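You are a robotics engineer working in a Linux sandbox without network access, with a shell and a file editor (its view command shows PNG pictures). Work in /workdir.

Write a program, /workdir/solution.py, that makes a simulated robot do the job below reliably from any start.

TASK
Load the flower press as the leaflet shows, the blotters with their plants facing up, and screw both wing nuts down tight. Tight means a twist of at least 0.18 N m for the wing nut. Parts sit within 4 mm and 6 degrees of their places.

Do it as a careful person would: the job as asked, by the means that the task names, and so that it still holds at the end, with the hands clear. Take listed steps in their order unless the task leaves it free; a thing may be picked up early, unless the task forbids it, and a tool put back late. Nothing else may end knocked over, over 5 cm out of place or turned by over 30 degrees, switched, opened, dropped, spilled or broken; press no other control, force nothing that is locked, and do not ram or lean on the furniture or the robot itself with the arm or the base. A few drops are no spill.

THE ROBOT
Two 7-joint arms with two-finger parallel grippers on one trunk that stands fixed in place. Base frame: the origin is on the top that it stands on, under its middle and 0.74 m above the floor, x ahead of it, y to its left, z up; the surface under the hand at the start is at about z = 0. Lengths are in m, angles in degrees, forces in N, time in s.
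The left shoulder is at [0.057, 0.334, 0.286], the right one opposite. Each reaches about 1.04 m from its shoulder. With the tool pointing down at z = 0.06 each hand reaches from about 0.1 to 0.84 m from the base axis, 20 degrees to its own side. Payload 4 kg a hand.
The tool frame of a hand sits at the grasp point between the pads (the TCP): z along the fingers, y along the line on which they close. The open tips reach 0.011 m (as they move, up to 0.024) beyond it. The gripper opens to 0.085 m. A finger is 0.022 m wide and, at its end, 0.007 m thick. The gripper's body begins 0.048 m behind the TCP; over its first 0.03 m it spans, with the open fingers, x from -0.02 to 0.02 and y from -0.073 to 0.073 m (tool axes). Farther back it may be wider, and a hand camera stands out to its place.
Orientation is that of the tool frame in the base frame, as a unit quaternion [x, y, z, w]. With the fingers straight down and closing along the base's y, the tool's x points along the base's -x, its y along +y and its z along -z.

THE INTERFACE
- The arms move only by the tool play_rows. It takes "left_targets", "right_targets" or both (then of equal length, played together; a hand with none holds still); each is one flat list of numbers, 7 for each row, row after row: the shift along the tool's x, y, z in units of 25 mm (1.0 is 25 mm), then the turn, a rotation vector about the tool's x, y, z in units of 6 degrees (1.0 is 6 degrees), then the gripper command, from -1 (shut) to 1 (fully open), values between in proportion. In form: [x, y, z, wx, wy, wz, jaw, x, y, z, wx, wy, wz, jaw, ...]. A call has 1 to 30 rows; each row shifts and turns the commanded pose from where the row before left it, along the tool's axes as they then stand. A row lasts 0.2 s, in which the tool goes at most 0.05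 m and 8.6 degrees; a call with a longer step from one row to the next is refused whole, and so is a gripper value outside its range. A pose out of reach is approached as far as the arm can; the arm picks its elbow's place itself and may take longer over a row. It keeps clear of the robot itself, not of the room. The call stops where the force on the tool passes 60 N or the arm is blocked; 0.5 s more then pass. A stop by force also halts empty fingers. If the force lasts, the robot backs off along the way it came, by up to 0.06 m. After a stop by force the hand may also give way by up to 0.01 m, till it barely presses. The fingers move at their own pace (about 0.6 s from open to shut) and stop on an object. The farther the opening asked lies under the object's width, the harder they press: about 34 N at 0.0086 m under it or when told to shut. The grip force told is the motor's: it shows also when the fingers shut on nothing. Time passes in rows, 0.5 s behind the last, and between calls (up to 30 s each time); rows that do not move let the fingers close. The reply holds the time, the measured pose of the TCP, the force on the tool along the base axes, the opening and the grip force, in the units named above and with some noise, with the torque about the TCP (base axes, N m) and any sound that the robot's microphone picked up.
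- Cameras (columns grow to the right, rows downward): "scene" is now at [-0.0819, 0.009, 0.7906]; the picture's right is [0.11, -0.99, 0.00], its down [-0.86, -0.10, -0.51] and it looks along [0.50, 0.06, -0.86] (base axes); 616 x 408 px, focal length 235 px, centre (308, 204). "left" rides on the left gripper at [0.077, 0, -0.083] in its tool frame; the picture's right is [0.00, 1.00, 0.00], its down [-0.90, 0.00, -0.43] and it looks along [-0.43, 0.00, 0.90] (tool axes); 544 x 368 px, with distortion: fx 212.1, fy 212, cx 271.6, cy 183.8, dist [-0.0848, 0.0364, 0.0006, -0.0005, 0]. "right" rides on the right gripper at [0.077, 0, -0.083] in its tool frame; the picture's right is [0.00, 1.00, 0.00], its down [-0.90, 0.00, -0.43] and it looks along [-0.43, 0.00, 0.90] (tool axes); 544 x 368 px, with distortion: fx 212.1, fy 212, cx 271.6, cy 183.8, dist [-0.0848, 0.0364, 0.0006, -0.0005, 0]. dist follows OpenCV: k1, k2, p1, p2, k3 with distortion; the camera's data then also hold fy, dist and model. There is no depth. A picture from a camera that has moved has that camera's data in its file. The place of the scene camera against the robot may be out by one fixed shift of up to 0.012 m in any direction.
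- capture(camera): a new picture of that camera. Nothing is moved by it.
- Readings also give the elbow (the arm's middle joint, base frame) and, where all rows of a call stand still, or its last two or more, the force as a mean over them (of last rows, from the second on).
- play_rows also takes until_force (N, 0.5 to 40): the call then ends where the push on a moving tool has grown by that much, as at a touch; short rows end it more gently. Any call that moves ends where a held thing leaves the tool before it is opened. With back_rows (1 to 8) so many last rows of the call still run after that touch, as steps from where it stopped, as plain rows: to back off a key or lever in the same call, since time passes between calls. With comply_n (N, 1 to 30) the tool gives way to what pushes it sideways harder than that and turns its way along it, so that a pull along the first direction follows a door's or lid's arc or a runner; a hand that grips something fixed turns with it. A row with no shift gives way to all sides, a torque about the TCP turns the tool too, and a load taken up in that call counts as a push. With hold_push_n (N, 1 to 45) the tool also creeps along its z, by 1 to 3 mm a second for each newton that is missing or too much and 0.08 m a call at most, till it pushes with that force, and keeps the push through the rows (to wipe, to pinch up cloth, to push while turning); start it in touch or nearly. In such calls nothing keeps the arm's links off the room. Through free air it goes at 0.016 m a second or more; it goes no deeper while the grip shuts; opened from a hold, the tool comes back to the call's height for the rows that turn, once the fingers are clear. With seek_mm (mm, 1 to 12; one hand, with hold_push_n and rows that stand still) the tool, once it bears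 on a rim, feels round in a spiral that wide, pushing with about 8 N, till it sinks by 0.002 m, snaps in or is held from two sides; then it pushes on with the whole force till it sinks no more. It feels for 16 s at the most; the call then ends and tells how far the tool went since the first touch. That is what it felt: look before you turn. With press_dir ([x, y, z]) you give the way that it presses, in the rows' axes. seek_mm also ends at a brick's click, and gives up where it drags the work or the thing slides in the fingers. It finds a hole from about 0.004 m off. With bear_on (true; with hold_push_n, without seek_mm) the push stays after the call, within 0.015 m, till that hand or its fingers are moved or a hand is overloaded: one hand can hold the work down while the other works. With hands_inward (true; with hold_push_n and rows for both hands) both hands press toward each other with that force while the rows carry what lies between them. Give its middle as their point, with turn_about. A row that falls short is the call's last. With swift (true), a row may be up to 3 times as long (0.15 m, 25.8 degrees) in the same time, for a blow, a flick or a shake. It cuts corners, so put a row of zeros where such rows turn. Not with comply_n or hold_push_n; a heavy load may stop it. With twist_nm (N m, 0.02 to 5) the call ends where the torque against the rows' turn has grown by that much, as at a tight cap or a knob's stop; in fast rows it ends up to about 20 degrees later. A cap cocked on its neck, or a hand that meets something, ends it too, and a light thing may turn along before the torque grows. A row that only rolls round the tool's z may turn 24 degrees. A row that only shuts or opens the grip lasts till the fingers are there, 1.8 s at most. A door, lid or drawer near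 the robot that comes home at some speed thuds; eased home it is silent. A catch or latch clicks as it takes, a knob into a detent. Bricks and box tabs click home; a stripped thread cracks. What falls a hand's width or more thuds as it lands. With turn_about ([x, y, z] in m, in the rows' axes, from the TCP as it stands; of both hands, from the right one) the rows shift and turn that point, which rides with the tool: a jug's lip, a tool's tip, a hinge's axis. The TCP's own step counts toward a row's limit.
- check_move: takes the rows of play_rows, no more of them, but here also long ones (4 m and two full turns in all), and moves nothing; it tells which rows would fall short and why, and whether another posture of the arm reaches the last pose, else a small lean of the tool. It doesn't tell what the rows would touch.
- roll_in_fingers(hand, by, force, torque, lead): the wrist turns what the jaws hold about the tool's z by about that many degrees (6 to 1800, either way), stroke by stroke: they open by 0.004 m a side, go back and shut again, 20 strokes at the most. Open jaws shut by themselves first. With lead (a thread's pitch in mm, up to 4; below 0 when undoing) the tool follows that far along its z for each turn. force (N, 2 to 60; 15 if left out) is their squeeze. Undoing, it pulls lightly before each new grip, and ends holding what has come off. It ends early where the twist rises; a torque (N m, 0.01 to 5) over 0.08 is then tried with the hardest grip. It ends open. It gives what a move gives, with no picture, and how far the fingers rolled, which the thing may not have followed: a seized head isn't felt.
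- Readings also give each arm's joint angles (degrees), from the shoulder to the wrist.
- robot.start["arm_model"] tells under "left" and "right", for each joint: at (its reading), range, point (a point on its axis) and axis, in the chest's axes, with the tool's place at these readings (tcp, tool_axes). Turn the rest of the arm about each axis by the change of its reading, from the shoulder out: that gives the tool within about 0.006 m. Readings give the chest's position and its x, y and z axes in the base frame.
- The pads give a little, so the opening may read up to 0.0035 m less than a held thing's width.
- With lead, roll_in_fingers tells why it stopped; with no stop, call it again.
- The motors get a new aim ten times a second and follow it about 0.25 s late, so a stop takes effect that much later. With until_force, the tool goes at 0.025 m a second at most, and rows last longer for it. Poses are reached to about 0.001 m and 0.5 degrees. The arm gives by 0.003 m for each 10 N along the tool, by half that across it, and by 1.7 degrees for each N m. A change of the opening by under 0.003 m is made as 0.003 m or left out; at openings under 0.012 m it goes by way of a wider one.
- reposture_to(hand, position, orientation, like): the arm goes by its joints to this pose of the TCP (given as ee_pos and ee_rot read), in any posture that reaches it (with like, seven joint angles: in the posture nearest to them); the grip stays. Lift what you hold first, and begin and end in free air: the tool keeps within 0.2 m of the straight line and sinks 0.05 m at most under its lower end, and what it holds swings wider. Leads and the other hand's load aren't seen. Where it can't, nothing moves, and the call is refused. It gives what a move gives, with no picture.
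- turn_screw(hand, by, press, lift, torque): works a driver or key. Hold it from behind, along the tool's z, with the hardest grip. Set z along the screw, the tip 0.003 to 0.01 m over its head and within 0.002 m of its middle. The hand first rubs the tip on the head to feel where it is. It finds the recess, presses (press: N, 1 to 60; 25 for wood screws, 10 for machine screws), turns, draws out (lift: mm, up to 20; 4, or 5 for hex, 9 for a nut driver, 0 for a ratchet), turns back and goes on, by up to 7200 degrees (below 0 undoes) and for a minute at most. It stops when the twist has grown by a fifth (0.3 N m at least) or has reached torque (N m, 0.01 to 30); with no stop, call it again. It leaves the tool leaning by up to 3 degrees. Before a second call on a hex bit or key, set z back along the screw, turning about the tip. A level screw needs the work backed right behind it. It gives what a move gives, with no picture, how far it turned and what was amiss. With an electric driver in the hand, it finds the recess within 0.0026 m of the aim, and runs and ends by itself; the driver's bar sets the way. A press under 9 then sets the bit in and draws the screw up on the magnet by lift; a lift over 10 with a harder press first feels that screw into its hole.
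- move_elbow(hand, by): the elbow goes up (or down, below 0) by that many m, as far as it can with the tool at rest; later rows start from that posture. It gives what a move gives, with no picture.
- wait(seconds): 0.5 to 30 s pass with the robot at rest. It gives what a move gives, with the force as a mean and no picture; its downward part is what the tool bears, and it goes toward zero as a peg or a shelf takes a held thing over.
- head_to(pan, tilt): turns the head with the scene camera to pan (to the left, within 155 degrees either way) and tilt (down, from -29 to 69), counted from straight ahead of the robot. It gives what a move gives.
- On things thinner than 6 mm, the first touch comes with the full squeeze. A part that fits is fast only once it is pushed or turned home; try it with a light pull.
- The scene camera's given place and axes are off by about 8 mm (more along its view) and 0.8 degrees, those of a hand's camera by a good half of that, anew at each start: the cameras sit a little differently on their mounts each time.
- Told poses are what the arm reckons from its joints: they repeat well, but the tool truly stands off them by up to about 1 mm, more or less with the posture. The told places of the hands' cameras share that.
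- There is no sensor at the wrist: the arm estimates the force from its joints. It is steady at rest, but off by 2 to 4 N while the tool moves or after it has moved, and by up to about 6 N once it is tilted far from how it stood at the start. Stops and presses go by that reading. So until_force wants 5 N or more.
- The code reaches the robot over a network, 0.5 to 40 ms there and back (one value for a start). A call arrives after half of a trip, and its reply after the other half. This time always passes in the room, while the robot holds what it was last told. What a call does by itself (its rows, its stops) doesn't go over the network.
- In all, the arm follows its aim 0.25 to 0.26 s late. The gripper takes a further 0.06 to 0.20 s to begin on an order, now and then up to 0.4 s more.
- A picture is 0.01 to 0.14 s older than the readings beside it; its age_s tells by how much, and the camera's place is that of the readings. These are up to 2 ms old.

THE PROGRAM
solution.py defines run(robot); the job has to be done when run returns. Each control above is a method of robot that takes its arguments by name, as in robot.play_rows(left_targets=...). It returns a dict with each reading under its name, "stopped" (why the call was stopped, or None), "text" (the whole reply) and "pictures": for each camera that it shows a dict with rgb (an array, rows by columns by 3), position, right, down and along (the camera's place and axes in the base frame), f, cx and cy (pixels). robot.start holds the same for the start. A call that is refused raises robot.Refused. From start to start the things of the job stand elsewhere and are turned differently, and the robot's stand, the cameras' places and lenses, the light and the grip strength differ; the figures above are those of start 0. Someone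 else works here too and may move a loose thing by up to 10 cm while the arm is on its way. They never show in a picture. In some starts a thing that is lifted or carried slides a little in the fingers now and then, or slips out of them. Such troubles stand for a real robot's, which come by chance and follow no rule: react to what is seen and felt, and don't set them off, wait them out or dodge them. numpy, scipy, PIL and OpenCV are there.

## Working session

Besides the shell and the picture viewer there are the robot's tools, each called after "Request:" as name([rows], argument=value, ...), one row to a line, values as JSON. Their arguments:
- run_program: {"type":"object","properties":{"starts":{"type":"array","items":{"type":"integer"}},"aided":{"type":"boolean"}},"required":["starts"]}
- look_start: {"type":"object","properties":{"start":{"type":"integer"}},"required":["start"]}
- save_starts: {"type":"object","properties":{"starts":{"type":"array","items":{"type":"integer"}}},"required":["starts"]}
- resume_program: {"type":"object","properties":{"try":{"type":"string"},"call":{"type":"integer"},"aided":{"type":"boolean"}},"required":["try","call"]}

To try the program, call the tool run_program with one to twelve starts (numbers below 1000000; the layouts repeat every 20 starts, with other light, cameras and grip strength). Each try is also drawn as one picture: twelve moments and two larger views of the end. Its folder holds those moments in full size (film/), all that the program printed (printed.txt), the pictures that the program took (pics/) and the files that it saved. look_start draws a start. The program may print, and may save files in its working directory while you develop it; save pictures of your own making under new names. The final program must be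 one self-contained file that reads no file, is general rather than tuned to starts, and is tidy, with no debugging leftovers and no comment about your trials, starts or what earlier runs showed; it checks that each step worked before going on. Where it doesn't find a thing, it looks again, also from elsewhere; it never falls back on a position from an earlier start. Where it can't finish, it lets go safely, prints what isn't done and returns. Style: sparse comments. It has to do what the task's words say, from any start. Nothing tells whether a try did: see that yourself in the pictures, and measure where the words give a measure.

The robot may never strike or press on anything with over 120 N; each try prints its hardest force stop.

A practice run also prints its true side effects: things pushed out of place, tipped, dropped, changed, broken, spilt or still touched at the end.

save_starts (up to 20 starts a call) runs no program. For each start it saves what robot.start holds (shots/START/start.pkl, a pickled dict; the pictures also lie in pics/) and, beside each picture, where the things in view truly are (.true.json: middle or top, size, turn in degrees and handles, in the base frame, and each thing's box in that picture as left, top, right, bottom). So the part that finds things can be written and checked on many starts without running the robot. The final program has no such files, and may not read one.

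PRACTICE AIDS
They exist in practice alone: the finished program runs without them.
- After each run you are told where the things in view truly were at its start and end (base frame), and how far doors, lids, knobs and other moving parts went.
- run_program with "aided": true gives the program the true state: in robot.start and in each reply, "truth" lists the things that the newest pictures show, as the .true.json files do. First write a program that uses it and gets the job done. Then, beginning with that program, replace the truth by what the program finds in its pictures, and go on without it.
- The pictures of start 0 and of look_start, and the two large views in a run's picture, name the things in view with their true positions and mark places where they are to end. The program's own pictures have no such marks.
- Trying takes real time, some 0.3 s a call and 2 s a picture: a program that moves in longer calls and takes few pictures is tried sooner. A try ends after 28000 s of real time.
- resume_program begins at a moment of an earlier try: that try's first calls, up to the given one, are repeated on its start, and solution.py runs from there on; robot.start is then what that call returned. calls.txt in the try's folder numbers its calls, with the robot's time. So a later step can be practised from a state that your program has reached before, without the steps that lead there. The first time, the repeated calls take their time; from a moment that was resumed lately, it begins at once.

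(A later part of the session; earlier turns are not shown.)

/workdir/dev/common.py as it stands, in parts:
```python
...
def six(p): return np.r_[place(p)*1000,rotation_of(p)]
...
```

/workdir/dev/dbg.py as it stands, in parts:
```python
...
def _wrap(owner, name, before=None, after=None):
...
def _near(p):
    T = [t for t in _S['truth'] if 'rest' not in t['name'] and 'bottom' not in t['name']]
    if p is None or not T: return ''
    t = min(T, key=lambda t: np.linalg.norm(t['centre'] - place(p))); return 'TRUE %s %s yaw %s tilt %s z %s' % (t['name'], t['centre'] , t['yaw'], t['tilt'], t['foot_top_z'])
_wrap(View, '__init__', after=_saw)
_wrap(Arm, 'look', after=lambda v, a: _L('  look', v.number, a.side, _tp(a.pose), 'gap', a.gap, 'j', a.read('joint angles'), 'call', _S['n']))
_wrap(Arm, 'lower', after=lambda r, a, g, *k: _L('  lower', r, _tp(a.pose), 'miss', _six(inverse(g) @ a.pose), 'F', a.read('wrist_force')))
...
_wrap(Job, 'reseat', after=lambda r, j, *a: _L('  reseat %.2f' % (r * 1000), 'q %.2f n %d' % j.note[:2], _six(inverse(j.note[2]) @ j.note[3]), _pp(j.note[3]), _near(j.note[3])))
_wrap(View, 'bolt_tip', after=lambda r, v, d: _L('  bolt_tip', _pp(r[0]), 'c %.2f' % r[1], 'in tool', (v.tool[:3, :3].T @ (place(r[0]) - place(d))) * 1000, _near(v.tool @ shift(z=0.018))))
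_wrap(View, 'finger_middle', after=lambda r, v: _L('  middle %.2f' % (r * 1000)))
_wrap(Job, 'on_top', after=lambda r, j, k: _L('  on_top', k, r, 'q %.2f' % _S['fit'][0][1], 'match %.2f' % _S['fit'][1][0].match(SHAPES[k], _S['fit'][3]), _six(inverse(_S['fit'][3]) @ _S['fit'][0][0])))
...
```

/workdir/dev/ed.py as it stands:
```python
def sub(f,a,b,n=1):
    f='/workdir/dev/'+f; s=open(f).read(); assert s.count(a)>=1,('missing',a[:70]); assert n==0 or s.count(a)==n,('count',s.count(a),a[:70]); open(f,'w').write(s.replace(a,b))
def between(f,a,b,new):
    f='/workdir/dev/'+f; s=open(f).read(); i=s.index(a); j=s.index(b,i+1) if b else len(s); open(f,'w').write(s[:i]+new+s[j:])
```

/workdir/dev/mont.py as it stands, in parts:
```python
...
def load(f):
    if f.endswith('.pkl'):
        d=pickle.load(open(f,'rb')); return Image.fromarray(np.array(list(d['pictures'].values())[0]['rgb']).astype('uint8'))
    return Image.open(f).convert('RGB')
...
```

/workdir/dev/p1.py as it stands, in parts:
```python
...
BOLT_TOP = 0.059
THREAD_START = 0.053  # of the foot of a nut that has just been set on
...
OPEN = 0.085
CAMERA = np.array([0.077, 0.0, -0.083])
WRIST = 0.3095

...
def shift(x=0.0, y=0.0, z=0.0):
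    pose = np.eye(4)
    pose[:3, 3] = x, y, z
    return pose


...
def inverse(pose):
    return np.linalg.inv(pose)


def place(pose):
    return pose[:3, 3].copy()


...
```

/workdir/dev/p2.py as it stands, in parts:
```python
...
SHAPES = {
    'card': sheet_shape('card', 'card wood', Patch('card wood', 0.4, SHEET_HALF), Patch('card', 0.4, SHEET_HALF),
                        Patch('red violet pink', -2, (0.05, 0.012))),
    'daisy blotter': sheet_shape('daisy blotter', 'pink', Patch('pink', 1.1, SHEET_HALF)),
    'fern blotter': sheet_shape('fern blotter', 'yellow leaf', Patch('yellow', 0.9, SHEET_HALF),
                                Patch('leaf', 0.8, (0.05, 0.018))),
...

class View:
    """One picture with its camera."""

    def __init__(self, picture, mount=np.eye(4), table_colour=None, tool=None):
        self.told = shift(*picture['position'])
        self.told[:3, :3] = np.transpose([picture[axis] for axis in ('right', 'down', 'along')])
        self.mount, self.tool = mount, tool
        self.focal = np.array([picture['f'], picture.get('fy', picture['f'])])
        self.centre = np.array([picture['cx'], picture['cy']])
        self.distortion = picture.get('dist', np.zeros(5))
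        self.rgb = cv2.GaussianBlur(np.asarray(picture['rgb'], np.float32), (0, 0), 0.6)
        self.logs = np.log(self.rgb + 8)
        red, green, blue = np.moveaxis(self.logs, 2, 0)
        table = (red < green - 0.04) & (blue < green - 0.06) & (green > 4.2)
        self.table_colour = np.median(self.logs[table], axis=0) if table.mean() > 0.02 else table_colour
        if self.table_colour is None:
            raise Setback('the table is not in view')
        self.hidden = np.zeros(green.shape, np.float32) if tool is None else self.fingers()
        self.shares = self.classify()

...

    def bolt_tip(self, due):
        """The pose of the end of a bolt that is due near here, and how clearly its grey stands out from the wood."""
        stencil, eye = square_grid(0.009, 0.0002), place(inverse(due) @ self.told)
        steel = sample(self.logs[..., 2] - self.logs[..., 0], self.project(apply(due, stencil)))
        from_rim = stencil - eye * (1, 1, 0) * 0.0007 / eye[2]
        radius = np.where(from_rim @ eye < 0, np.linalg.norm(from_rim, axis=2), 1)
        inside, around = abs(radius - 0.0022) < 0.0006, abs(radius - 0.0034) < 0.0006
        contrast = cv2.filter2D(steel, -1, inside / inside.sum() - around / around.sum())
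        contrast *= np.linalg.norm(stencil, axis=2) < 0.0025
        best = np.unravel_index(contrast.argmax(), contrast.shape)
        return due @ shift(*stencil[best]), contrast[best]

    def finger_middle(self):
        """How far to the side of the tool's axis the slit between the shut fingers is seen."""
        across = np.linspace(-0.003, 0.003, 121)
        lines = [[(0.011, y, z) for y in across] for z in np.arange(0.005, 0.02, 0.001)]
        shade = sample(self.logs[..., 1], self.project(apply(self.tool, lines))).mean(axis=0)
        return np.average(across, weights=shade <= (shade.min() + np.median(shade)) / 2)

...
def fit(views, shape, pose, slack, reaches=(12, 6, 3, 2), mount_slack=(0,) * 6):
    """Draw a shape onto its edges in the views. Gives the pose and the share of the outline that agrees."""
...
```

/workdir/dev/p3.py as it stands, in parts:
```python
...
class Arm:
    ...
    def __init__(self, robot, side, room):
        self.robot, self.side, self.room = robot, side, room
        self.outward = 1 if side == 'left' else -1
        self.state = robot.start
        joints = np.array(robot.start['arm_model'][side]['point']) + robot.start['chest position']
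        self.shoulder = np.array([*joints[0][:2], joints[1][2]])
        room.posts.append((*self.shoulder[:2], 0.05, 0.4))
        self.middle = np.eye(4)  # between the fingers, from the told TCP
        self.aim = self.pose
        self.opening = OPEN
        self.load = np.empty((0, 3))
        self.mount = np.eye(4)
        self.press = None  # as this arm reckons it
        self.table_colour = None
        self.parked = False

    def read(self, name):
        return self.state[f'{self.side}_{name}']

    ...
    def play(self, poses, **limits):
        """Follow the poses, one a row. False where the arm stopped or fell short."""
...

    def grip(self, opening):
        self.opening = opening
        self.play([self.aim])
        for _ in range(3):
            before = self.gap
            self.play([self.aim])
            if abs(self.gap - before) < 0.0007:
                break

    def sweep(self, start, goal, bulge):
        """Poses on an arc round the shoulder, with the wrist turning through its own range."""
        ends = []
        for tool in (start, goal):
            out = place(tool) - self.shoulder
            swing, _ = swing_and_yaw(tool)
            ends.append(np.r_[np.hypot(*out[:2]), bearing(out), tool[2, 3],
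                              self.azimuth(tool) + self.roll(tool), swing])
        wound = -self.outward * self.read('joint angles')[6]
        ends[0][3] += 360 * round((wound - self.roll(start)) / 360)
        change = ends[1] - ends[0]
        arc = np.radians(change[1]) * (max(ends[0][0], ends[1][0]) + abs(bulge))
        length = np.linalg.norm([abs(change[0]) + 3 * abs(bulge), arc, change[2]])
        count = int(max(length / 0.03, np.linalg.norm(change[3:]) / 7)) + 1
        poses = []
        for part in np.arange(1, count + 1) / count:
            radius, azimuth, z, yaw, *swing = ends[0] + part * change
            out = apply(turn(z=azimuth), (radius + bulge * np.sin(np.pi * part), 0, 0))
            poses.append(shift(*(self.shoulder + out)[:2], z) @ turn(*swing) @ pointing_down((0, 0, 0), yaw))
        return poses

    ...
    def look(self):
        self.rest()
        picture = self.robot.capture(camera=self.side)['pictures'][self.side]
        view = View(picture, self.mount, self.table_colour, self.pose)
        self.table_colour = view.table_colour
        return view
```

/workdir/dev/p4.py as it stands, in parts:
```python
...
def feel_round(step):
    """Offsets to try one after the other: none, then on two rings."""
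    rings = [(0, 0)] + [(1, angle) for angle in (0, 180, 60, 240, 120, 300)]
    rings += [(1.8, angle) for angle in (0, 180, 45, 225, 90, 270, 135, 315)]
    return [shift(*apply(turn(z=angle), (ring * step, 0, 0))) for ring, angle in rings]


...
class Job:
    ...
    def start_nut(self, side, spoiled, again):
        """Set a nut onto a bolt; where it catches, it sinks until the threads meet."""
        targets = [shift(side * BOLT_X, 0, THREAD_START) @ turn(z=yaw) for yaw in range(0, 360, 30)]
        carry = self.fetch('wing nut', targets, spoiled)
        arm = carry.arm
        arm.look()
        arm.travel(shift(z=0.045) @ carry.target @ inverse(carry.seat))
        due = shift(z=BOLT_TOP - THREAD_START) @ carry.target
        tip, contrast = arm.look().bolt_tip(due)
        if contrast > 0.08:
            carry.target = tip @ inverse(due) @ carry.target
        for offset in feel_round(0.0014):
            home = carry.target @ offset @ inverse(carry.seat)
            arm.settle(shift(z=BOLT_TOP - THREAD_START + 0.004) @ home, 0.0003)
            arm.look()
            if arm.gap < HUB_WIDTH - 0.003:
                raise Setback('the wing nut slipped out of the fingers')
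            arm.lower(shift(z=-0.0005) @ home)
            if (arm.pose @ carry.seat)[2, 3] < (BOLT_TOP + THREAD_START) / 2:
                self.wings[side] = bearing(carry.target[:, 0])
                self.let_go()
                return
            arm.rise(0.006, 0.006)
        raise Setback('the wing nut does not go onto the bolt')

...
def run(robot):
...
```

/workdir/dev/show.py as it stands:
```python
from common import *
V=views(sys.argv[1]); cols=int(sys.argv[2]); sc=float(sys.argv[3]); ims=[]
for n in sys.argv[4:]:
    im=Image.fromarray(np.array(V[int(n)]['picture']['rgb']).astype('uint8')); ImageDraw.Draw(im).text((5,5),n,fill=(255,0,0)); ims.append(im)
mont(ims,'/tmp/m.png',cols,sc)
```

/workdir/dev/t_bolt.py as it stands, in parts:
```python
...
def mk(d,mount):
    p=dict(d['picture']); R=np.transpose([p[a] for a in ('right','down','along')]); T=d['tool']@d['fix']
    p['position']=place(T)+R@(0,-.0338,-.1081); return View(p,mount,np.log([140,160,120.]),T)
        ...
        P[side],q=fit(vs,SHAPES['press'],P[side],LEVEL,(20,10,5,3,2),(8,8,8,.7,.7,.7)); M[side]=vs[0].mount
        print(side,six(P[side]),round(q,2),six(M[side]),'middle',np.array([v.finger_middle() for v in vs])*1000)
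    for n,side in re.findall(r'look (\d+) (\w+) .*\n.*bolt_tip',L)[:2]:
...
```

View /tmp/m.png

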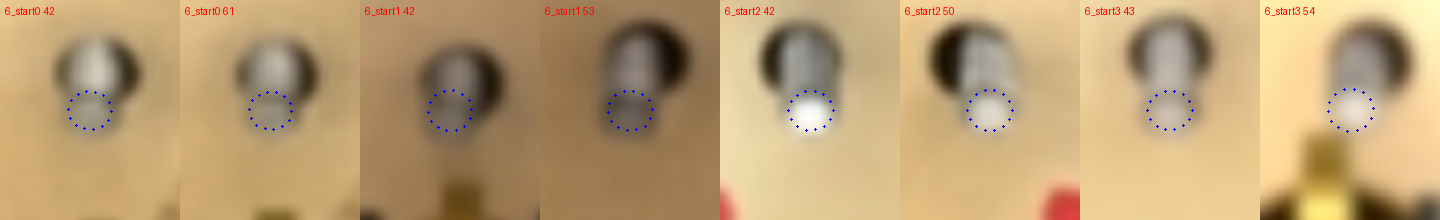

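```bash
cd /workdir/dev && python3 - <<'EOF'
s=open('t_bolt.py').read()
s=s[:s.index("    for n,side in re.findall(r'look (\\d+) (\\w+) .*")]
s=s.replace("        print(side,six","        0 and print(side,six")
s+='''    for n,side,w in re.findall(r'look (\\d+) (\\w+) .*\\n.*(bolt_tip|on_top)',L)[:8]:
        v=mk(V[int(n)],M[side]); p,q=fit([v],SHAPES['press'],P[side],(1,1,0,0,0,.3),(3,2))
        print(run[-8:],n,side,w,round(q,2),v.tool[:3,:3].T@(place(p)-place(P[side]))*1000,round(six(inverse(P[side])@p)[5],2))
'''
exec(s)
EOF
for s in 1 2 3; do ./L 016_start$s "stroke" | awk '{ if ($9>0.0121 || $3=="False") print; else n++} END {print n, "free"}' | cut -c1-110; done
```

```text
6_start0 13 right on_top 0.85 [-0.32 -0.03 -0.  ] -0.04
6_start0 18 right on_top 0.88 [-0.26  0.12  0.  ] -0.04
6_start0 23 right on_top 0.91 [-0.33 -0.12  0.  ] -0.03
6_start0 28 left on_top 0.96 [0.38 0.17 0.  ] 0.01
6_start0 33 left on_top 0.94 [0.36 0.09 0.  ] 0.03
6_start0 38 left on_top 0.89 [0.46 0.09 0.  ] 0.01
6_start0 42 left bolt_tip 0.59 [-0.4  -0.22 -0.  ] 0.04
6_start0 61 left bolt_tip 0.6 [-0.13 -0.32 -0.  ] 0.06
6_start1 13 right on_top 0.78 [ 0.02 -0.18  0.  ] -0.06
6_start1 18 right on_top 0.92 [-0.31 -0.19 -0.  ] -0.03
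6_start1 23 right on_top 0.9 [-0.14 -0.15  0.  ] -0.05
6_start1 28 left on_top 0.96 [ 0.27  0.01 -0.  ] -0.01
6_start1 33 left on_top 0.92 [ 0.26 -0.09  0.  ] 0.02
6_start1 38 left on_top 0.9 [ 0.56 -0.08  0.  ] 0.05
6_start1 42 left bolt_tip 0.71 [ 0.16 -0.14  0.03] 0.01
6_start1 53 left bolt_tip 0.75 [ 0.28 -0.44  0.  ] -0.04
6_start2 13 right on_top 0.98 [ 0.24 -0.45 -0.  ] 0.05
6_start2 18 left on_top 0.95 [-0.02  0.48  0.  ] -0.05
6_start2 23 left on_top 0.94 [ 0.15  0.27 -0.  ] -0.03
6_start2 28 left on_top 0.96 [ 0.24  0.1  -0.  ] -0.07
6_start2 33 right on_top 0.95 [ 0.2  -0.25  0.  ] 0.04
6_start2 38 left on_top 0.85 [0.19 0.27 0.  ] -0.03
6_start2 42 left bolt_tip 0.88 [ 0.08  0.15 -0.  ] -0.09
6_start2 50 right bolt_tip 0.89 [-0.2  -0.24  0.  ] 0.11
6_start3 13 right on_top 0.91 [-0.25  0.03  0.  ] -0.01
6_start3 18 right on_top 0.9 [-0.58  0.09 -0.  ] 0.0
6_start3 23 right on_top 0.95 [-0.35 -0.07 -0.  ] -0.0
6_start3 28 left on_top 0.91 [ 0.1  -0.18 -0.  ] 0.01
6_start3 34 left on_top 0.92 [ 0.12  0.03 -0.  ] 0.0
6_start3 39 left on_top 0.9 [ 0.26 -0.05 -0.  ] 0.04
6_start3 43 left bolt_tip 0.58 [-0.35 -0.22 -0.  ] 0.18
6_start3 54 right bolt_tip 0.94 [-0.41  0.05 -0.07] 0.03
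 690.7 stroke True roll -69 z 75.7 gap 0.0139 grip 13.0 M [0.11, -0.03, 0.46] F [1.5, 2.3, 0.8]
 692.4 stroke True roll -76 z 75.7 gap 0.015 grip 14.0 M [0.02, 0.04, 0.46] F [1.6, 2.1, 1.8]
 694.6 stroke True roll -83 z 75.5 gap 0.0153 grip 21.7 M [0.12, 0.08, 0.5] F [3.5, 1.7, 0.3]
 979.1 stroke True roll -70 z 75.1 gap 0.0122 grip 8.0 M [0.13, 0.26, 0.25] F [0.2, 2.1, 2.1]
 991.9 stroke False roll 87 z 74.5 gap 0.0122 grip 10.8 M [0.19, -0.06, 0.04] F [-0.1, -1.1, 1.1]
 995.3 stroke False roll 80 z 74.5 gap 0.0129 grip 9.0 M [0.26, 0.0, 0.09] F [0.7, -0.5, 0.0]
 997.5 stroke True roll 74 z 74.6 gap 0.0156 grip 20.4 M [0.21, 0.22, 0.48] F [1.0, -1.1, 1.9]
24 free
 462.3 stroke True roll -70 z 80.2 gap 0.0124 grip 12.5 M [-0.01, -0.17, 0.09] F [-0.1, 0.0, 1.4]
 657.8 stroke True roll -70 z 75.4 gap 0.0124 grip 11.7 M [0.01, -0.2, 0.41] F [-2.6, -4.0, 2.4]
 659.5 stroke True roll -77 z 75.3 gap 0.0132 grip 12.4 M [0.08, -0.33, 0.37] F [-2.5, -3.6, 0.8]
 661.2 stroke True roll -84 z 75.2 gap 0.0135 grip 13.6 M [0.1, -0.56, 0.41] F [-4.3, -4.2, 0.9]
 662.9 stroke True roll -90 z 75.1 gap 0.014 grip 14.9 M [0.31, -0.51, 0.51] F [-3.9, -3.3, 1.9]
 665.1 stroke True roll -97 z 74.9 gap 0.014 grip 18.4 M [0.13, -0.52, 0.57] F [-3.6, -4.0, 1.1]
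 751.3 stroke True roll -70 z 80.1 gap 0.0124 grip 11.7 M [-0.01, -0.03, 0.03] F [-1.4, 0.5, 0.3]
 943.7 stroke True roll -69 z 74.5 gap 0.0124 grip 11.1 M [0.01, -0.01, 0.27] F [0.1, -0.5, 0.2]
 956.3 stroke False roll 89 z 74.9 gap 0.0124 grip 12.8 M [-0.23, 0.02, 0.25] F [0.2, 1.1, 2.5]
 961.0 stroke False roll 60 z 74.8 gap 0.0149 grip 19.1 M [0.03, 0.09, 0.52] F [0.0, -0.8, 0.4]
22 free
 608.9 stroke True roll -70 z 74.6 gap 0.0126 grip 8.9 M [0.03, -0.03, 0.17] F [-0.7, 1.0, -2.9]
 621.9 stroke False roll 82 z 74.4 gap 0.0133 grip 12.3 M [0.3, 0.07, 0.25] F [-2.0, -1.3, -1.3]
 623.6 stroke True roll 76 z 74.4 gap 0.0152 grip 16.4 M [0.1, 0.0, 0.42] F [-4.7, 2.2, 0.3]
 625.3 stroke True roll 69 z 74.4 gap 0.0159 grip 18.2 M [0.39, 0.02, 0.61] F [-4.2, 0.5, -1.8]
 627.6 stroke True roll 62 z 74.5 gap 0.0163 grip 23.0 M [0.43, 0.04, 0.67] F [-4.8, 0.4, -0.1]
 961.0 stroke True roll -70 z 74.8 gap 0.0126 grip 9.3 M [0.1, -0.48, 0.35] F [-0.9, -4.5, 0.7]
 974.4 stroke False roll 80 z 75.0 gap 0.0129 grip 11.6 M [-0.05, -0.2, 0.51] F [-1.2, -1.8, 1.3]
 976.6 stroke True roll 74 z 75.0 gap 0.0155 grip 17.5 M [-0.15, -0.19, 0.77] F [-2.4, 2.1, 0.4]
 978.3 stroke True roll 67 z 75.0 gap 0.0155 grip 17.2 M [-0.09, -0.31, 0.79] F [-3.1, 0.6, 1.7]
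 980.5 stroke True roll 60 z 75.0 gap 0.0159 grip 22.7 M [-0.11, -0.25, 0.88] F [-2.7, 0.3, 1.2]
24 free
```

```bash
cd /workdir/dev && cat > /tmp/e.py <<'EOF'
import sys; sys.path.insert(0,'/workdir/dev')
from ed import *
between('p2.py','    def bolt_tip(','    def finger_middle(','')
sub('p2.py','''        self.told = shift(*picture['position'])
        self.told[:3, :3] = np.transpose([picture[axis] for axis in ('right', 'down', 'along')])
        self.mount, self.tool = mount, tool
''','''        self.told, self.mount, self.tool = camera_pose(picture), mount, tool
''')
sub('p2.py','''class View:''','''def camera_pose(picture):
    pose = shift(*picture['position'])
    pose[:3, :3] = np.transpose([picture[axis] for axis in ('right', 'down', 'along')])
    return pose


class View:''')
sub('p1.py','CAMERA = np.array([0.077, 0.0, -0.083])\n','')
sub('p3.py','''        self.mount = np.eye(4)
''','''        self.from_camera = place(inverse(camera_pose(robot.start['pictures'][side])) @ self.pose)
        self.mount = np.eye(4)
''')
sub('p3.py','''        view = View(picture, self.mount,''','''        # The camera's told place strays from the tool's, so it is reckoned from the tool.
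        position = self.read('ee_pos') - camera_pose(picture)[:3, :3] @ self.from_camera
        view = View({**picture, 'position': position}, self.mount,''')
between('p3.py','    def grip(','    def sweep(','''    def grip(self, opening):
        self.opening = opening
        self.play([self.aim] * 5)

''')
between('p4.py','''        due = shift(z=BOLT_TOP - THREAD_START) @ carry.target''','        for offset in feel_round(0.0014)','')
sub('p4.py','for offset in feel_round(0.0014):','for offset in feel_round(0.0015)[:7]:')
between('dbg.py',"_wrap(View, 'bolt_tip'","_wrap(View, 'finger_middle'","")
sub('dbg.py',"a.read('joint angles'), 'call', _S['n']))","a.read('joint angles'), 'call', _S['n'], _near(a.pose @ shift(z=0.018)) if a.opening == 0 and a.press is not None else ''))")
EOF
python3 /tmp/e.py; grep -n CAMERA p*.py; ./build.sh; python3 -c "
import pickle;d=pickle.load(open('/workdir/shots/5/start.pkl','rb'));print(d['pictures'].keys())"
```

```text
1129 /workdir/solution.py
dict_keys(['scene', 'right', 'left'])
```

Request:
run_program(starts=[4,5,6,8,9,10,13,18], aided=true)

```text
start 4: the program ran to its end; ended at 567 s after 397 calls; force stops 0; side effects: none; picture: runs/017_start4/film.png
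truly, at the start (base frame, m): corrugated card middle [0.238, 0.283, 0.016], turned -84.0 degrees; daisy blotter middle [0.307, -0.252, 0.016], turned -102.0 degrees; corrugated card middle [0.395, -0.271, 0.016], turned -102.0 degrees; fern blotter middle [0.327, 0.291, 0.016], turned -84.0 degrees; corrugated card middle [0.219, -0.234, 0.016], turned -102.0 degrees; press top board middle [0.396, 0.271, 0.02], turned -75.0 degrees; wing nut middle [0.104, -0.085, 0.009], turned -147.0 degrees; wing nut middle [0.192, -0.037, 0.009], turned 153.0 degrees; flower press leaflet middle [0.591, 0.063, 0.133], turned -89.0 degrees; round mold tube middle [0.4, -0.47, 0.038], turned -90.0 degrees; sheet rest middle [0.307, -0.252, 0.007], turned -102.0 degrees; six-sided mold tube middle [0.295, -0.43, 0.038], turned -98.0 degrees; press bottom board middle [0.33, 0.01, 0.032], turned -90.0 degrees; square mold tube middle [0.305, -0.515, 0.038], turned -78.0 degrees; sheet rest middle [0.328, 0.291, 0.007], turned -84.0 degrees
truly, at the end (base frame, m): corrugated card middle [0.221, 0.282, 0.016], turned -84.0 degrees; daisy blotter middle [0.331, 0.01, 0.023], turned -90.0 degrees; corrugated card middle [0.33, 0.009, 0.019], turned -90.0 degrees; fern blotter middle [0.304, 0.288, 0.016], turned -76.0 degrees; corrugated card middle [0.332, 0.011, 0.026], turned -90.0 degrees; press top board middle [0.366, 0.269, 0.02], turned -77.0 degrees; wing nut middle [0.104, -0.085, 0.009], turned -147.0 degrees; wing nut middle [0.192, -0.037, 0.009], turned 153.0 degrees; mast stand middle [0.1, 0.625, 0.011], turned -90.0 degrees; cabin roof middle [0.215, 0.68, 0.027], turned -90.0 degrees; purple peg doll middle [-0.03, 0.655, 0.027], turned 180.0 degrees; wick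 bar middle [0.225, -0.725, 0.007], turned -87.0 degrees; ark leaflet middle [0.394, 0.8, 0.133], turned -90.0 degrees; square mold tube middle [0.305, -0.515, 0.038], turned -78.0 degrees; six-sided mold tube middle [0.295, -0.43, 0.038], turned -98.0 degrees
Setback: something is in the way of the fingers at the fern blotter
Setback: the fern blotter slipped out of the fingers
Setback: the fern blotter slipped out of the fingers
Setback: something is in the way of the fingers at the fern blotter
Setback: something is in the way of the fingers at the fern blotter
Setback: something is in the way of the fingers at the fern blotter
Not done: lay the fern blotter (layer 4); lay the card (layer 5); lay the top board (layer 6); set the first wing nut on its bolt; tighten the first wing nut; set the second wing nut on its bolt; tighten the second wing nut
t 566.7 calls 397 pics 43

start 5: the program ran to its end; ended at 1098 s after 702 calls; force stops 0; side effects: none; picture: runs/017_start5/film.png
truly, at the start (base frame, m): corrugated card middle [0.227, 0.261, 0.016], turned -83.0 degrees; daisy blotter middle [0.299, -0.253, 0.016], turned -80.0 degrees; corrugated card middle [0.388, -0.238, 0.016], turned -80.0 degrees; fern blotter middle [0.317, 0.272, 0.016], turned -83.0 degrees; corrugated card middle [0.211, -0.268, 0.016], turned -80.0 degrees; press top board middle [0.406, 0.282, 0.02], turned -83.0 degrees; wing nut middle [0.22, -0.004, 0.009], turned 49.0 degrees; wing nut middle [0.431, 0.035, 0.009], turned 131.0 degrees; flower press leaflet middle [0.589, -0.041, 0.133], turned -90.0 degrees; press bottom board middle [0.33, 0.01, 0.032], turned -90.0 degrees; round mold tube middle [0.4, -0.47, 0.038], turned -90.0 degrees;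 sheet rest middle [0.299, -0.253, 0.007], turned -80.0 degrees; sheet rest middle [0.317, 0.272, 0.007], turned -83.0 degrees; six-sided mold tube middle [0.295, -0.43, 0.038], turned -98.0 degrees; square mold tube middle [0.305, -0.515, 0.038], turned -78.0 degrees
truly, at the end (base frame, m): corrugated card middle [0.329, 0.009, 0.033], turned -90.0 degrees; daisy blotter middle [0.329, 0.009, 0.022], turned -90.0 degrees; corrugated card middle [0.33, 0.009, 0.019], turned -90.0 degrees; fern blotter middle [0.329, 0.01, 0.029], turned -90.0 degrees; corrugated card middle [0.33, 0.01, 0.026], turned -90.0 degrees; press top board middle [0.329, 0.01, 0.041], turned -90.0 degrees; wing nut middle [0.33, -0.06, 0.056], turned 34.0 degrees; wing nut middle [0.33, 0.08, 0.056], turned 66.0 degrees; ark mast middle [0.1, 0.625, 0.068], turned -90.0 degrees; mast stand middle [0.1, 0.625, 0.011], turned -90.0 degrees; cabin roof middle [0.215, 0.68, 0.027], turned -90.0 degrees; purple peg doll middle [-0.03, 0.655, 0.027], turned 180.0 degrees; blue peg doll middle [-0.03, 0.735, 0.027], turned 180.0 degrees; wick bar middle [0.225, -0.725, 0.007], turned -87.0 degrees; ark leaflet middle [0.394, 0.8, 0.133], turned -90.0 degrees; square mold tube middle [0.305, -0.515, 0.038], turned -78.0 degrees
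Setback: the top board does not go onto the bolts
The press is loaded and both wing nuts are tight.
t 1097.6 calls 702 pics 64

start 6: the program ran to its end; ended at 982 s after 600 calls; force stops 0; side effects: none; picture: runs/017_start6/film.png
truly, at the start (base frame, m): corrugated card middle [0.51, 0.415, 0.016], turned -121.0 degrees; daisy blotter middle [0.218, -0.005, 0.016], turned -145.0 degrees; corrugated card middle [0.269, -0.079, 0.016], turned -145.0 degrees; fern blotter middle [0.587, 0.369, 0.016], turned -121.0 degrees; corrugated card middle [0.167, 0.069, 0.016], turned -145.0 degrees; press top board middle [0.664, 0.322, 0.02], turned -121.0 degrees; wing nut middle [0.488, 0.093, 0.009], turned 93.0 degrees; wing nut middle [0.564, 0.168, 0.009], turned -94.0 degrees; flower press leaflet middle [0.635, 0.015, 0.133], turned -138.0 degrees; press bottom board middle [0.417, 0.163, 0.032], turned -135.0 degrees; sheet rest middle [0.218, -0.005, 0.007], turned -145.0 degrees; round mold tube middle [0.127, -0.226, 0.038], turned -135.0 degrees; six-sided mold tube middle [0.081, -0.124, 0.038], turned -143.0 degrees
truly, at the end (base frame, m): corrugated card middle [0.417, 0.163, 0.033], turned -135.0 degrees; daisy blotter middle [0.418, 0.163, 0.022], turned -135.0 degrees; corrugated card middle [0.416, 0.163, 0.019], turned -135.0 degrees; fern blotter middle [0.417, 0.163, 0.029], turned -135.0 degrees; corrugated card middle [0.418, 0.163, 0.026], turned -135.0 degrees; press top board middle [0.417, 0.162, 0.041], turned -135.0 degrees; wing nut middle [0.467, 0.212, 0.056], turned 83.0 degrees; wing nut middle [0.367, 0.113, 0.056], turned -136.0 degrees; candle mold leaflet middle [0.098, -0.529, 0.133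], turned -135.0 degrees; wick pin middle [-0.173, -0.527, 0.052], turned -135.0 degrees
Setback: the fingers missed the wing nut
The press is loaded and both wing nuts are tight.
t 982.5 calls 600 pics 52

start 8: the program ran to its end; ended at 1022 s after 701 calls; force stops 0; side effects: none; picture: runs/017_start8/film.png
truly, at the start (base frame, m): corrugated card middle [0.495, 0.478, 0.016], turned -124.0 degrees; daisy blotter middle [0.21, 0.117, 0.016], turned -164.0 degrees; corrugated card middle [0.234, 0.03, 0.016], turned -164.0 degrees; fern blotter middle [0.57, 0.428, 0.016], turned -124.0 degrees; corrugated card middle [0.185, 0.204, 0.016], turned -164.0 degrees; press top board middle [0.645, 0.378, 0.02], turned -124.0 degrees; wing nut middle [0.571, 0.186, 0.009], turned -112.0 degrees; wing nut middle [0.545, 0.115, 0.009], turned -164.0 degrees; sheet rest middle [0.57, 0.428, 0.007], turned -124.0 degrees; press bottom board middle [0.453, 0.198, 0.032], turned -135.0 degrees; flower press leaflet middle [0.663, 0.04, 0.133], turned -136.0 degrees; sheet rest middle [0.21, 0.117, 0.007], turned -164.0 degrees; six-sided mold tube middle [0.117, -0.088, 0.038], turned -143.0 degrees; round mold tube middle [0.163, -0.191, 0.038], turned -135.0 degrees
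truly, at the end (base frame, m): corrugated card middle [0.453, 0.199, 0.026], turned -135.0 degrees; corrugated card middle [0.452, 0.197, 0.033], turned -135.0 degrees; fern blotter middle [0.453, 0.197, 0.029], turned -135.0 degrees; press top board middle [0.452, 0.197, 0.041], turned -135.0 degrees; wing nut middle [0.502, 0.247, 0.056], turned 81.0 degrees; wing nut middle [0.403, 0.149, 0.056], turned 89.0 degrees; candle mold leaflet middle [0.133, -0.494, 0.133], turned -135.0 degrees; wick pin middle [-0.138, -0.491, 0.052], turned -135.0 degrees
The press is loaded and both wing nuts are tight.
t 1022.0 calls 701 pics 72

start 9: the program ran to its end; ended at 1040 s after 632 calls; force stops 0; side effects: none; picture: runs/017_start9/film.png
truly, at the start (base frame, m): corrugated card middle [0.535, 0.418, 0.016], turned -129.0 degrees; daisy blotter middle [0.182, 0.036, 0.016], turned -156.0 degrees; corrugated card middle [0.219, -0.046, 0.016], turned -156.0 degrees; fern blotter middle [0.605, 0.361, 0.016], turned -129.0 degrees; corrugated card middle [0.145, 0.118, 0.016], turned -156.0 degrees; press top board middle [0.8, 0.221, 0.006], turned -43.0 degrees; wing nut middle [0.415, 0.295, 0.009], turned 62.0 degrees; wing nut middle [0.479, 0.066, 0.009], turned -153.0 degrees; flower press leaflet middle [0.6, -0.039, 0.133], turned -136.0 degrees; sheet rest middle [0.605, 0.361, 0.007], turned -129.0 degrees; press bottom board middle [0.417, 0.163, 0.032], turned -135.0 degrees; ark mast middle [0.689, 0.76, 0.068], turned -135.0 degrees; sheet rest middle [0.182, 0.036, 0.007], turned -156.0 degrees; mast stand middle [0.689, 0.76, 0.011], turned -135.0 degrees; cabin roof middle [0.81, 0.718, 0.027], turned -135.0 degrees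; purple peg doll middle [0.619, 0.873, 0.027], turned 135.0 degrees
truly, at the end (base frame, m): corrugated card middle [0.416, 0.163, 0.033], turned -135.0 degrees; daisy blotter middle [0.417, 0.163, 0.022], turned -135.0 degrees; corrugated card middle [0.418, 0.163, 0.019], turned -135.0 degrees; fern blotter middle [0.416, 0.162, 0.029], turned -135.0 degrees; corrugated card middle [0.417, 0.163, 0.026], turned -135.0 degrees; press top board middle [0.416, 0.163, 0.041], turned 45.0 degrees; wing nut middle [0.467, 0.212, 0.056], turned -113.0 degrees; wing nut middle [0.367, 0.113, 0.056], turned 49.0 degrees; candle mold leaflet middle [0.098, -0.529, 0.133], turned -135.0 degrees; wick pin middle [-0.173, -0.527, 0.052], turned -135.0 degrees
Setback: the move was stopped
Setback: the fingers missed the top board
The press is loaded and both wing nuts are tight.
t 1040.0 calls 632 pics 56

start 10: the program ran to its end; ended at 925 s after 576 calls; force stops 0; side effects: none; picture: runs/017_start10/film.png
truly, at the start (base frame, m): corrugated card middle [0.189, 0.721, 0.016], turned -97.0 degrees; daisy blotter middle [0.24, 0.199, 0.016], turned -83.0 degrees; corrugated card middle [0.329, 0.21, 0.016], turned -83.0 degrees; fern blotter middle [0.278, 0.71, 0.016], turned -97.0 degrees; corrugated card middle [0.15, 0.187, 0.016], turned -83.0 degrees; press top board middle [0.446, 0.727, 0.016], turned 166.0 degrees; wing nut middle [0.224, 0.33, 0.009], turned 17.0 degrees; wing nut middle [0.125, 0.563, 0.009], turned 165.0 degrees; round mold tube middle [0.35, -0.02, 0.038], turned -90.0 degrees; sheet rest middle [0.278, 0.71, 0.007], turned -97.0 degrees; six-sided mold tube middle [0.245, 0.02, 0.038], turned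 -98.0 degrees; square mold tube middle [0.255, -0.065, 0.038], turned -78.0 degrees; sheet rest middle [0.24, 0.199, 0.007], turned -83.0 degrees; flower press leaflet middle [0.535, 0.411, 0.133], turned -92.0 degrees; ark mast middle [0.05, 1.075, 0.068], turned -90.0 degrees; candle mold leaflet middle [0.544, -0.255, 0.133], turned -90.0 degrees
truly, at the end (base frame, m): corrugated card middle [0.28, 0.459, 0.033], turned -91.0 degrees; daisy blotter middle [0.281, 0.459, 0.022], turned 89.0 degrees; corrugated card middle [0.281, 0.459, 0.019], turned 89.0 degrees; fern blotter middle [0.28, 0.459, 0.029], turned -91.0 degrees; corrugated card middle [0.28, 0.459, 0.026], turned 89.0 degrees; press top board middle [0.28, 0.46, 0.041], turned -91.0 degrees; wing nut middle [0.28, 0.39, 0.056], turned -44.0 degrees; wing nut middle [0.28, 0.53, 0.056], turned 130.0 degrees; sheet rest middle [0.279, 0.71, 0.007], turned -97.0 degrees; press bottom board middle [0.28, 0.46, 0.032], turned -90.0 degrees
The press is loaded and both wing nuts are tight.
t 925.4 calls 576 pics 54

start 13: the program ran to its end; ended at 1061 s after 638 calls; force stops 0; side effects: none; picture: runs/017_start13/film.png
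truly, at the start (base frame, m): corrugated card middle [0.547, 0.406, 0.016], turned -123.0 degrees; daisy blotter middle [0.252, -0.008, 0.016], turned -142.0 degrees; corrugated card middle [0.307, -0.079, 0.016], turned -142.0 degrees; fern blotter middle [0.622, 0.356, 0.016], turned -123.0 degrees; corrugated card middle [0.197, 0.063, 0.016], turned -142.0 degrees; press top board middle [0.508, 0.11, 0.006], turned -119.0 degrees; wing nut middle [0.415, -0.013, 0.009], turned -146.0 degrees; flower press leaflet middle [0.604, -0.024, 0.133], turned -135.0 degrees; sheet rest middle [0.252, -0.008, 0.007], turned -142.0 degrees; press bottom board middle [0.417, 0.163, 0.032], turned -135.0 degrees; sheet rest middle [0.622, 0.356, 0.007], turned -123.0 degrees; six-sided mold tube middle [0.081, -0.124, 0.038], turned -143.0 degrees; round mold tube middle [0.127, -0.226, 0.038], turned -135.0 degrees
truly, at the end (base frame, m): corrugated card middle [0.419, 0.162, 0.033], turned -135.0 degrees; corrugated card middle [0.417, 0.163, 0.019], turned -135.0 degrees; corrugated card middle [0.418, 0.163, 0.026], turned -135.0 degrees; press top board middle [0.419, 0.162, 0.041], turned -135.0 degrees; wing nut middle [0.367, 0.113, 0.056], turned 53.0 degrees; wing nut middle [0.467, 0.212, 0.056], turned -39.0 degrees; candle mold leaflet middle [0.098, -0.529, 0.133], turned -135.0 degrees; wick pin middle [-0.173, -0.527, 0.052], turned -135.0 degrees
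Setback: the top board slipped out of the fingers
The press is loaded and both wing nuts are tight.
t 1060.9 calls 638 pics 54

start 18: the program ran to its end; ended at 979 s after 581 calls; force stops 0; side effects: none; picture: runs/017_start18/film.png
truly, at the start (base frame, m): corrugated card middle [0.222, 0.303, 0.016], turned -101.0 degrees; daisy blotter middle [0.334, -0.251, 0.016], turned -91.0 degrees; corrugated card middle [0.424, -0.253, 0.016], turned -91.0 degrees; fern blotter middle [0.311, 0.286, 0.016], turned -101.0 degrees; corrugated card middle [0.244, -0.249, 0.016], turned -91.0 degrees; press top board middle [0.451, 0.318, 0.017], turned 152.0 degrees; wing nut middle [0.464, -0.033, 0.009], turned 72.0 degrees; wing nut middle [0.179, -0.096, 0.009], turned 2.0 degrees; sheet rest middle [0.334, -0.251, 0.007], turned -91.0 degrees; flower press leaflet middle [0.598, -0.017, 0.133], turned -89.0 degrees; round mold tube middle [0.4, -0.47, 0.038], turned -90.0 degrees; press bottom board middle [0.33, 0.01, 0.032], turned -90.0 degrees; six-sided mold tube middle [0.295, -0.43, 0.038], turned -98.0 degrees; sheet rest middle [0.311, 0.286, 0.007], turned -101.0 degrees; square mold tube middle [0.305, -0.515, 0.038], turned -78.0 degrees
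truly, at the end (base frame, m): corrugated card middle [0.329, 0.011, 0.033], turned -91.0 degrees; corrugated card middle [0.329, 0.011, 0.019], turned -91.0 degrees; corrugated card middle [0.33, 0.012, 0.026], turned -91.0 degrees; press top board middle [0.33, 0.012, 0.041], turned 90.0 degrees; wing nut middle [0.33, 0.08, 0.056], turned 63.0 degrees; wing nut middle [0.33, -0.06, 0.056], turned -142.0 degrees; mast stand middle [0.1, 0.625, 0.011], turned -90.0 degrees; cabin roof middle [0.215, 0.68, 0.027], turned -90.0 degrees; purple peg doll middle [-0.03, 0.655, 0.027], turned -180.0 degrees; blue peg doll middle [-0.03, 0.735, 0.027], turned -180.0 degrees; wick bar middle [0.225, -0.725, 0.007], turned -87.0 degrees; ark leaflet middle [0.394, 0.8, 0.133], turned -90.0 degrees; square mold tube middle [0.305, -0.515, 0.038], turned -78.0 degrees; six-sided mold tube middle [0.295, -0.43, 0.038], turned -98.0 degrees
The press is loaded and both wing nuts are tight.
t 978.6 calls 581 pics 49
```

```bash
cd /workdir/dev; cat > S <<'EOF'
#!/bin/bash
# S run t0 t1 [width]
awk -v a=$2 -v b=$3 '$1>=a && $1<=b' /workdir/runs/$1/log.txt | sed -E 's/corrugated |press top //; s/ +/ /g; s/the force on the tool changed by as much.*/FORCE/; s/the torque grew by.*/TWIST/' | ( [ -z "$J" ] && sed -E 's/ j \[[^]]*\]//' || cat ) | cut -c1-${4:-200}
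EOF
chmod +x S; ./L 017_start4 "STEP|SETBACK in lay"; ./S 017_start4 250 440
```

```text
 0.0 STEP call 0
 93.9 STEP card call 60
 134.8 STEP daisy blotter call 97
 173.9 STEP card call 134
 252.4 STEP fern blotter call 193
 267.9 SETBACK in lay something is in the way of the fingers at the fern blotter
 325.2 SETBACK in lay the fern blotter slipped out of the fingers
 385.7 SETBACK in lay the fern blotter slipped out of the fingers
 438.5 SETBACK in lay something is in the way of the fingers at the fern blotter
 492.0 SETBACK in lay something is in the way of the fingers at the fern blotter
 547.7 SETBACK in lay something is in the way of the fingers at the fern blotter
 252.4 look 23 left (330.0 10.7 130.1 yaw -89.8 lean 0.3) gap 0.0851 call 193 
 252.4 on_top card True q 0.80 match 0.70 [ 0.82 -0.91 0.63 0.08 -1.48 0.08]
 252.4 STEP fern blotter call 193
 252.4 choose left for (325.2 302.7 17.0 yaw 90.0 tilt 0.0) grasp (325.2 302.7 29.8 yaw -90.0 lean 0.0) roll -84 give roll -40 cost 0.0
 258.4 look 24 left (324.9 302.6 119.4 yaw -89.8 lean 0.3) gap 0.0851 call 199 
 258.4 locate fern blotter (326.7 290.8 18.4 yaw 96.4 tilt 0.4) q 0.95 match 0.65 TRUE fern blotter [0.327, 0.291, 0.016] yaw -84.0 tilt 0 z [0.014, 0.017]
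 258.4 choose left for (326.7 290.8 18.4 yaw 96.4 tilt 0.4) grasp (328.0 278.9 31.2 yaw -83.6 lean 0.4) roll -73 give roll -39 cost 0.2
 267.9 call 208 play_rows stopped in row 11 (left hand): FORCE
 267.9 lower False (332.2 278.6 41.8 yaw -83.5 lean 1.6) miss [ 0.87 -4.16 -10.56 1.21 0.31 -0.13] F [-2.7, -0.5, 6.4]
 267.9 SETBACK in fetch something is in the way of the fingers at the fern blotter
 267.9 SETBACK in lay something is in the way of the fingers at the fern blotter
 267.9 BACK OFF
 269.6 grip 0.0714 0.0719 0.0
 275.8 look 25 left (331.2 9.9 129.4 yaw -90.0 lean 0.3) gap 0.0848 call 214 
 275.8 on_top fern blotter False q 0.75 match 0.04 [ 0.5 -0.72 -1.84 -0.13 -1.71 0.09]
 289.1 choose right for (325.2 302.7 17.0 yaw 90.0 tilt 0.0) grasp (325.2 302.7 29.8 yaw 90.0 lean 0.0) roll 23 give roll 39 cost 0.0
 307.1 look 27 right (325.6 302.4 119.6 yaw 90.1 lean 0.2) gap 0.0851 call 230 
 307.1 locate fern blotter (326.3 291.6 18.5 yaw 97.5 tilt 0.3) q 0.91 match 0.70 TRUE fern blotter [0.326, 0.291, 0.016] yaw -83.0 tilt 0 z [0.014, 0.017]
 307.1 choose right for (326.3 291.6 18.5 yaw 97.5 tilt 0.3) grasp (326.3 291.5 31.3 yaw 97.5 lean 0.3) roll 31 give roll 39 cost 0.0
 316.6 lower True (331.6 293.3 41.5 yaw 97.3 lean 1.1) miss [ 1.13 5.49 -10.23 -1.05 0.15 0.25] F [5.9, -1.4, 9.4]
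 318.5 grip 0.0510 0.0541 1.3
 325.2 look 28 right (329.5 11.9 122.7 yaw 90.0 lean 1.2) gap 0.0512 call 245 
 325.2 SETBACK in reseat the fern blotter slipped out of the fingers
 325.2 SETBACK in lay the fern blotter slipped out of the fingers
 325.2 BACK OFF
 328.1 grip 0.0660 0.0663 0.0
 332.5 look 29 right (329.7 10.0 129.9 yaw 90.0 lean 0.5) gap 0.0851 call 252 
 332.5 on_top fern blotter False q 0.67 match 0.03 [ 1.39 -1.09 -0.65 0.01 2.4 0.01]
 348.6 choose right for (315.3 302.7 17.0 yaw 102.0 tilt 0.0) grasp (315.3 302.7 29.8 yaw 102.0 lean 0.0) roll 34 give roll 39 cost 0.0
 367.0 look 31 right (315.8 303.2 119.9 yaw 102.2 lean 0.1) gap 0.0851 call 269 
 367.0 locate fern blotter (317.7 289.8 18.5 yaw 103.7 tilt 0.5) q 0.96 match 0.74 TRUE fern blotter [0.318, 0.289, 0.016] yaw -77.0 tilt 0 z [0.014, 0.017]
 367.0 choose right for (317.7 289.8 18.5 yaw 103.7 tilt 0.5) grasp (317.7 289.6 31.3 yaw 103.7 lean 0.5) roll 36 give roll 39 cost 0.0
 376.6 lower True (323.4 291.6 41.3 yaw 103.6 lean 1.5) miss [ 0.62 6.07 -9.99 -1.15 0.17 0.05] F [4.4, 0.1, 10.5]
 378.9 grip 0.0510 0.0545 2.8
 385.7 look 32 right (330.2 11.0 123.5 yaw 90.4 lean 1.0) gap 0.0515 call 284 
 385.7 SETBACK in reseat the fern blotter slipped out of the fingers
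 385.7 SETBACK in lay the fern blotter slipped out of the fingers
 385.7 BACK OFF
 388.6 grip 0.0660 0.0663 0.1
 393.3 look 33 right (330.5 10.3 129.9 yaw 90.2 lean 0.3) gap 0.0851 call 291 
 393.3 on_top fern blotter False q 0.74 match 0.03 [ 1.58 -1.23 -0.39 -0.03 2.31 0.14]
 408.6 choose right for (305.4 297.8 17.0 yaw 102.0 tilt 0.0) grasp (305.4 297.8 29.8 yaw 102.0 lean 0.0) roll 33 give roll 39 cost 0.0
 426.0 look 35 right (304.1 298.1 120.1 yaw 101.9 lean 0.2) gap 0.0851 call 306 
 426.0 locate fern blotter (302.6 285.9 18.6 yaw 103.8 tilt 0.4) q 0.95 match 0.80 TRUE fern blotter [0.303, 0.285, 0.016] yaw -76.0 tilt 0 z [0.014, 0.017]
 426.0 choose right for (302.6 285.9 18.6 yaw 103.8 tilt 0.4) grasp (302.7 285.8 31.4 yaw 103.8 lean 0.4) roll 35 give roll 39 cost 0.0
 438.5 call 318 play_rows stopped in row 11 (right hand): FORCE
 438.5 lower False (306.5 287.9 43.5 yaw 103.6 lean 0.7) miss [ 1.15 4.15 -12.14 -0.74 0.24 0.13] F [-0.5, -0.3, 2.4]
 438.5 SETBACK in fetch something is in the way of the fingers at the fern blotter
 438.5 SETBACK in lay something is in the way of the fingers at the fern blotter
 438.5 BACK OFF
```

```bash
cd /workdir/dev; python3 show.py 017_start4 2 1.3 24 27; for s in 5 6 9 13; do echo == $s; ./L 017_start$s "SETBACK in (lay|start_nut|tighten)"; done; for s in 5 6 8 9 10 13 18; do echo == $s; ./L 017_start$s "reseat" 150| awk '$3>1.3 || $5<0.7'; done
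```

```text
== 5
 458.4 SETBACK in lay the top board does not go onto the bolts
== 6
 388.4 SETBACK in start_nut the fingers missed the wing nut
== 9
 364.8 SETBACK in lay the move was stopped
 411.3 SETBACK in lay the fingers missed the top board
== 13
 386.5 SETBACK in lay the top board slipped out of the fingers
== 5
 390.9 reseat 1.39 q 0.83 n 89 [-0.34 -0.06 2. -0. -1.51 -0. ] (329.9 8.3 76.8 yaw 89.7 tilt 1.6) TRUE board [0.33, 0.009, 0.069] yaw -90.0 tilt 1 z [
 397.1 reseat 1.51 q 0.91 n 89 [ 0.28 0.05 -2.18 0.13 1.69 0.04] (330.0 9.2 72.8 yaw 89.7 tilt 1.5) TRUE board [0.33, 0.01, 0.067] yaw -90.0 tilt 1 z 
 403.3 reseat 1.74 q 0.62 n 89 [ 0.69 -0. 2.65 -0.05 -1.58 -0.03] (330.2 9.6 77.1 yaw 89.7 tilt 1.4) TRUE board [0.33, 0.009, 0.069] yaw -90.0 tilt 1 
 409.0 reseat 2.81 q 0.64 n 89 [-0.5 -1.02 0.98 0.22 4.09 0.68] (331.3 8.2 75.8 yaw 90.4 tilt 3.9) TRUE board [0.33, 0.008, 0.066] yaw -90.0 tilt 1 z 
 417.3 reseat 2.57 q 0.61 n 89 [-0.49 -0.4 4.63 0.2 1.72 0.4 ] (330.4 8.1 79.4 yaw 90.3 tilt 1.7) TRUE board [0.329, 0.009, 0.065] yaw -91.0 tilt 3 z 
 428.4 reseat 5.10 q 0.55 n 89 [ 0.19 1.31 -4.58 -0.01 -6.65 -0.91] (329.0 8.5 70.3 yaw 89.0 tilt 6.5) TRUE board [0.329, 0.01, 0.061] yaw -91.0 tilt 
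 434.1 reseat 2.91 q 0.60 n 89 [ 2.89 -0.13 0.93 -0.07 0.05 0.1 ] (330.1 11.5 75.5 yaw 90.0 tilt 0.2) TRUE board [0.33, 0.009, 0.065] yaw -90.0 tilt 2
 439.7 reseat 3.18 q 0.69 n 89 [-3.07 0.15 -1.23 0. -1.08 -0.15] (329.9 5.5 74.0 yaw 89.8 tilt 1.6) TRUE board [0.33, 0.006, 0.065] yaw -90.0 tilt 0 z
 456.8 reseat 1.96 q 0.85 n 1 [ 0.1 0.1 -2.95 -0.13 2.15 0.03] (329.9 8.4 59.7 yaw 89.8 tilt 1.9) TRUE board [0.33, 0.009, 0.053] yaw -90.0 tilt 1 z [
== 6
 203.1 reseat 0.15 q 0.68 n 89 [ 0. 0.03 0.29 0.07 -0.09 -0.05] (417.4 162.8 67.3 yaw 45.3 tilt 0.1) TRUE card [0.417, 0.162, 0.064] yaw -135.0 tilt 1
 316.1 reseat 0.49 q 0.68 n 89 [ 0.06 0.04 -0.7 -0.06 0.49 0.12] (416.1 163.2 53.5 yaw 45.2 tilt 0.4) TRUE card [0.416, 0.163, 0.051] yaw -135.0 tilt 
== 8
 451.6 reseat 2.30 q 0.97 n 1 [ 0.21 -0.14 -3.62 -0.05 2.42 0.09] (452.8 197.8 108.9 yaw 45.2 tilt 2.7) TRUE board [0.452, 0.197, 0.103] yaw -135.0 ti
== 9
== 10
 83.3 reseat 1.29 q 0.69 n 89 [-0.38 0.23 1.4 0.09 1.47 -0.26] (280.5 460.2 68.6 yaw -90.0 tilt 1.7) TRUE card [0.28, 0.459, 0.065] yaw 90.0 tilt 1 z 
== 13
 137.6 reseat 1.71 q 0.87 n 89 [ 0.06 0.07 -4.61 0.06 0.15 0.21] (415.7 162.2 98.7 yaw 45.2 tilt 0.5) TRUE card [0.416, 0.163, 0.096] yaw -135.0 tilt 
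 234.9 reseat 2.80 q 0.79 n 89 [ 0.99 -0.1 4.2 -0.08 -2.75 -0.06] (417.0 163.1 71.6 yaw 45.2 tilt 2.8) TRUE card [0.417, 0.163, 0.065] yaw -135.0 tilt
 241.1 reseat 2.77 q 0.93 n 89 [-1.56 0.02 -3.87 0.1 2.13 0.11] (415.3 161.2 63.5 yaw 45.2 tilt 1.8) TRUE card [0.416, 0.162, 0.061] yaw -135.0 tilt 2
 386.5 SETBACK in reseat the top board slipped out of the fingers
== 18
 237.2 reseat 0.54 q 0.67 n 89 [-0.38 -0.02 -0.66 0.2 -0.35 -0.06] (331.0 10.0 53.8 yaw 90.1 tilt 0.2) TRUE card [0.331, 0.011, 0.051] yaw -90.0 tilt 
```

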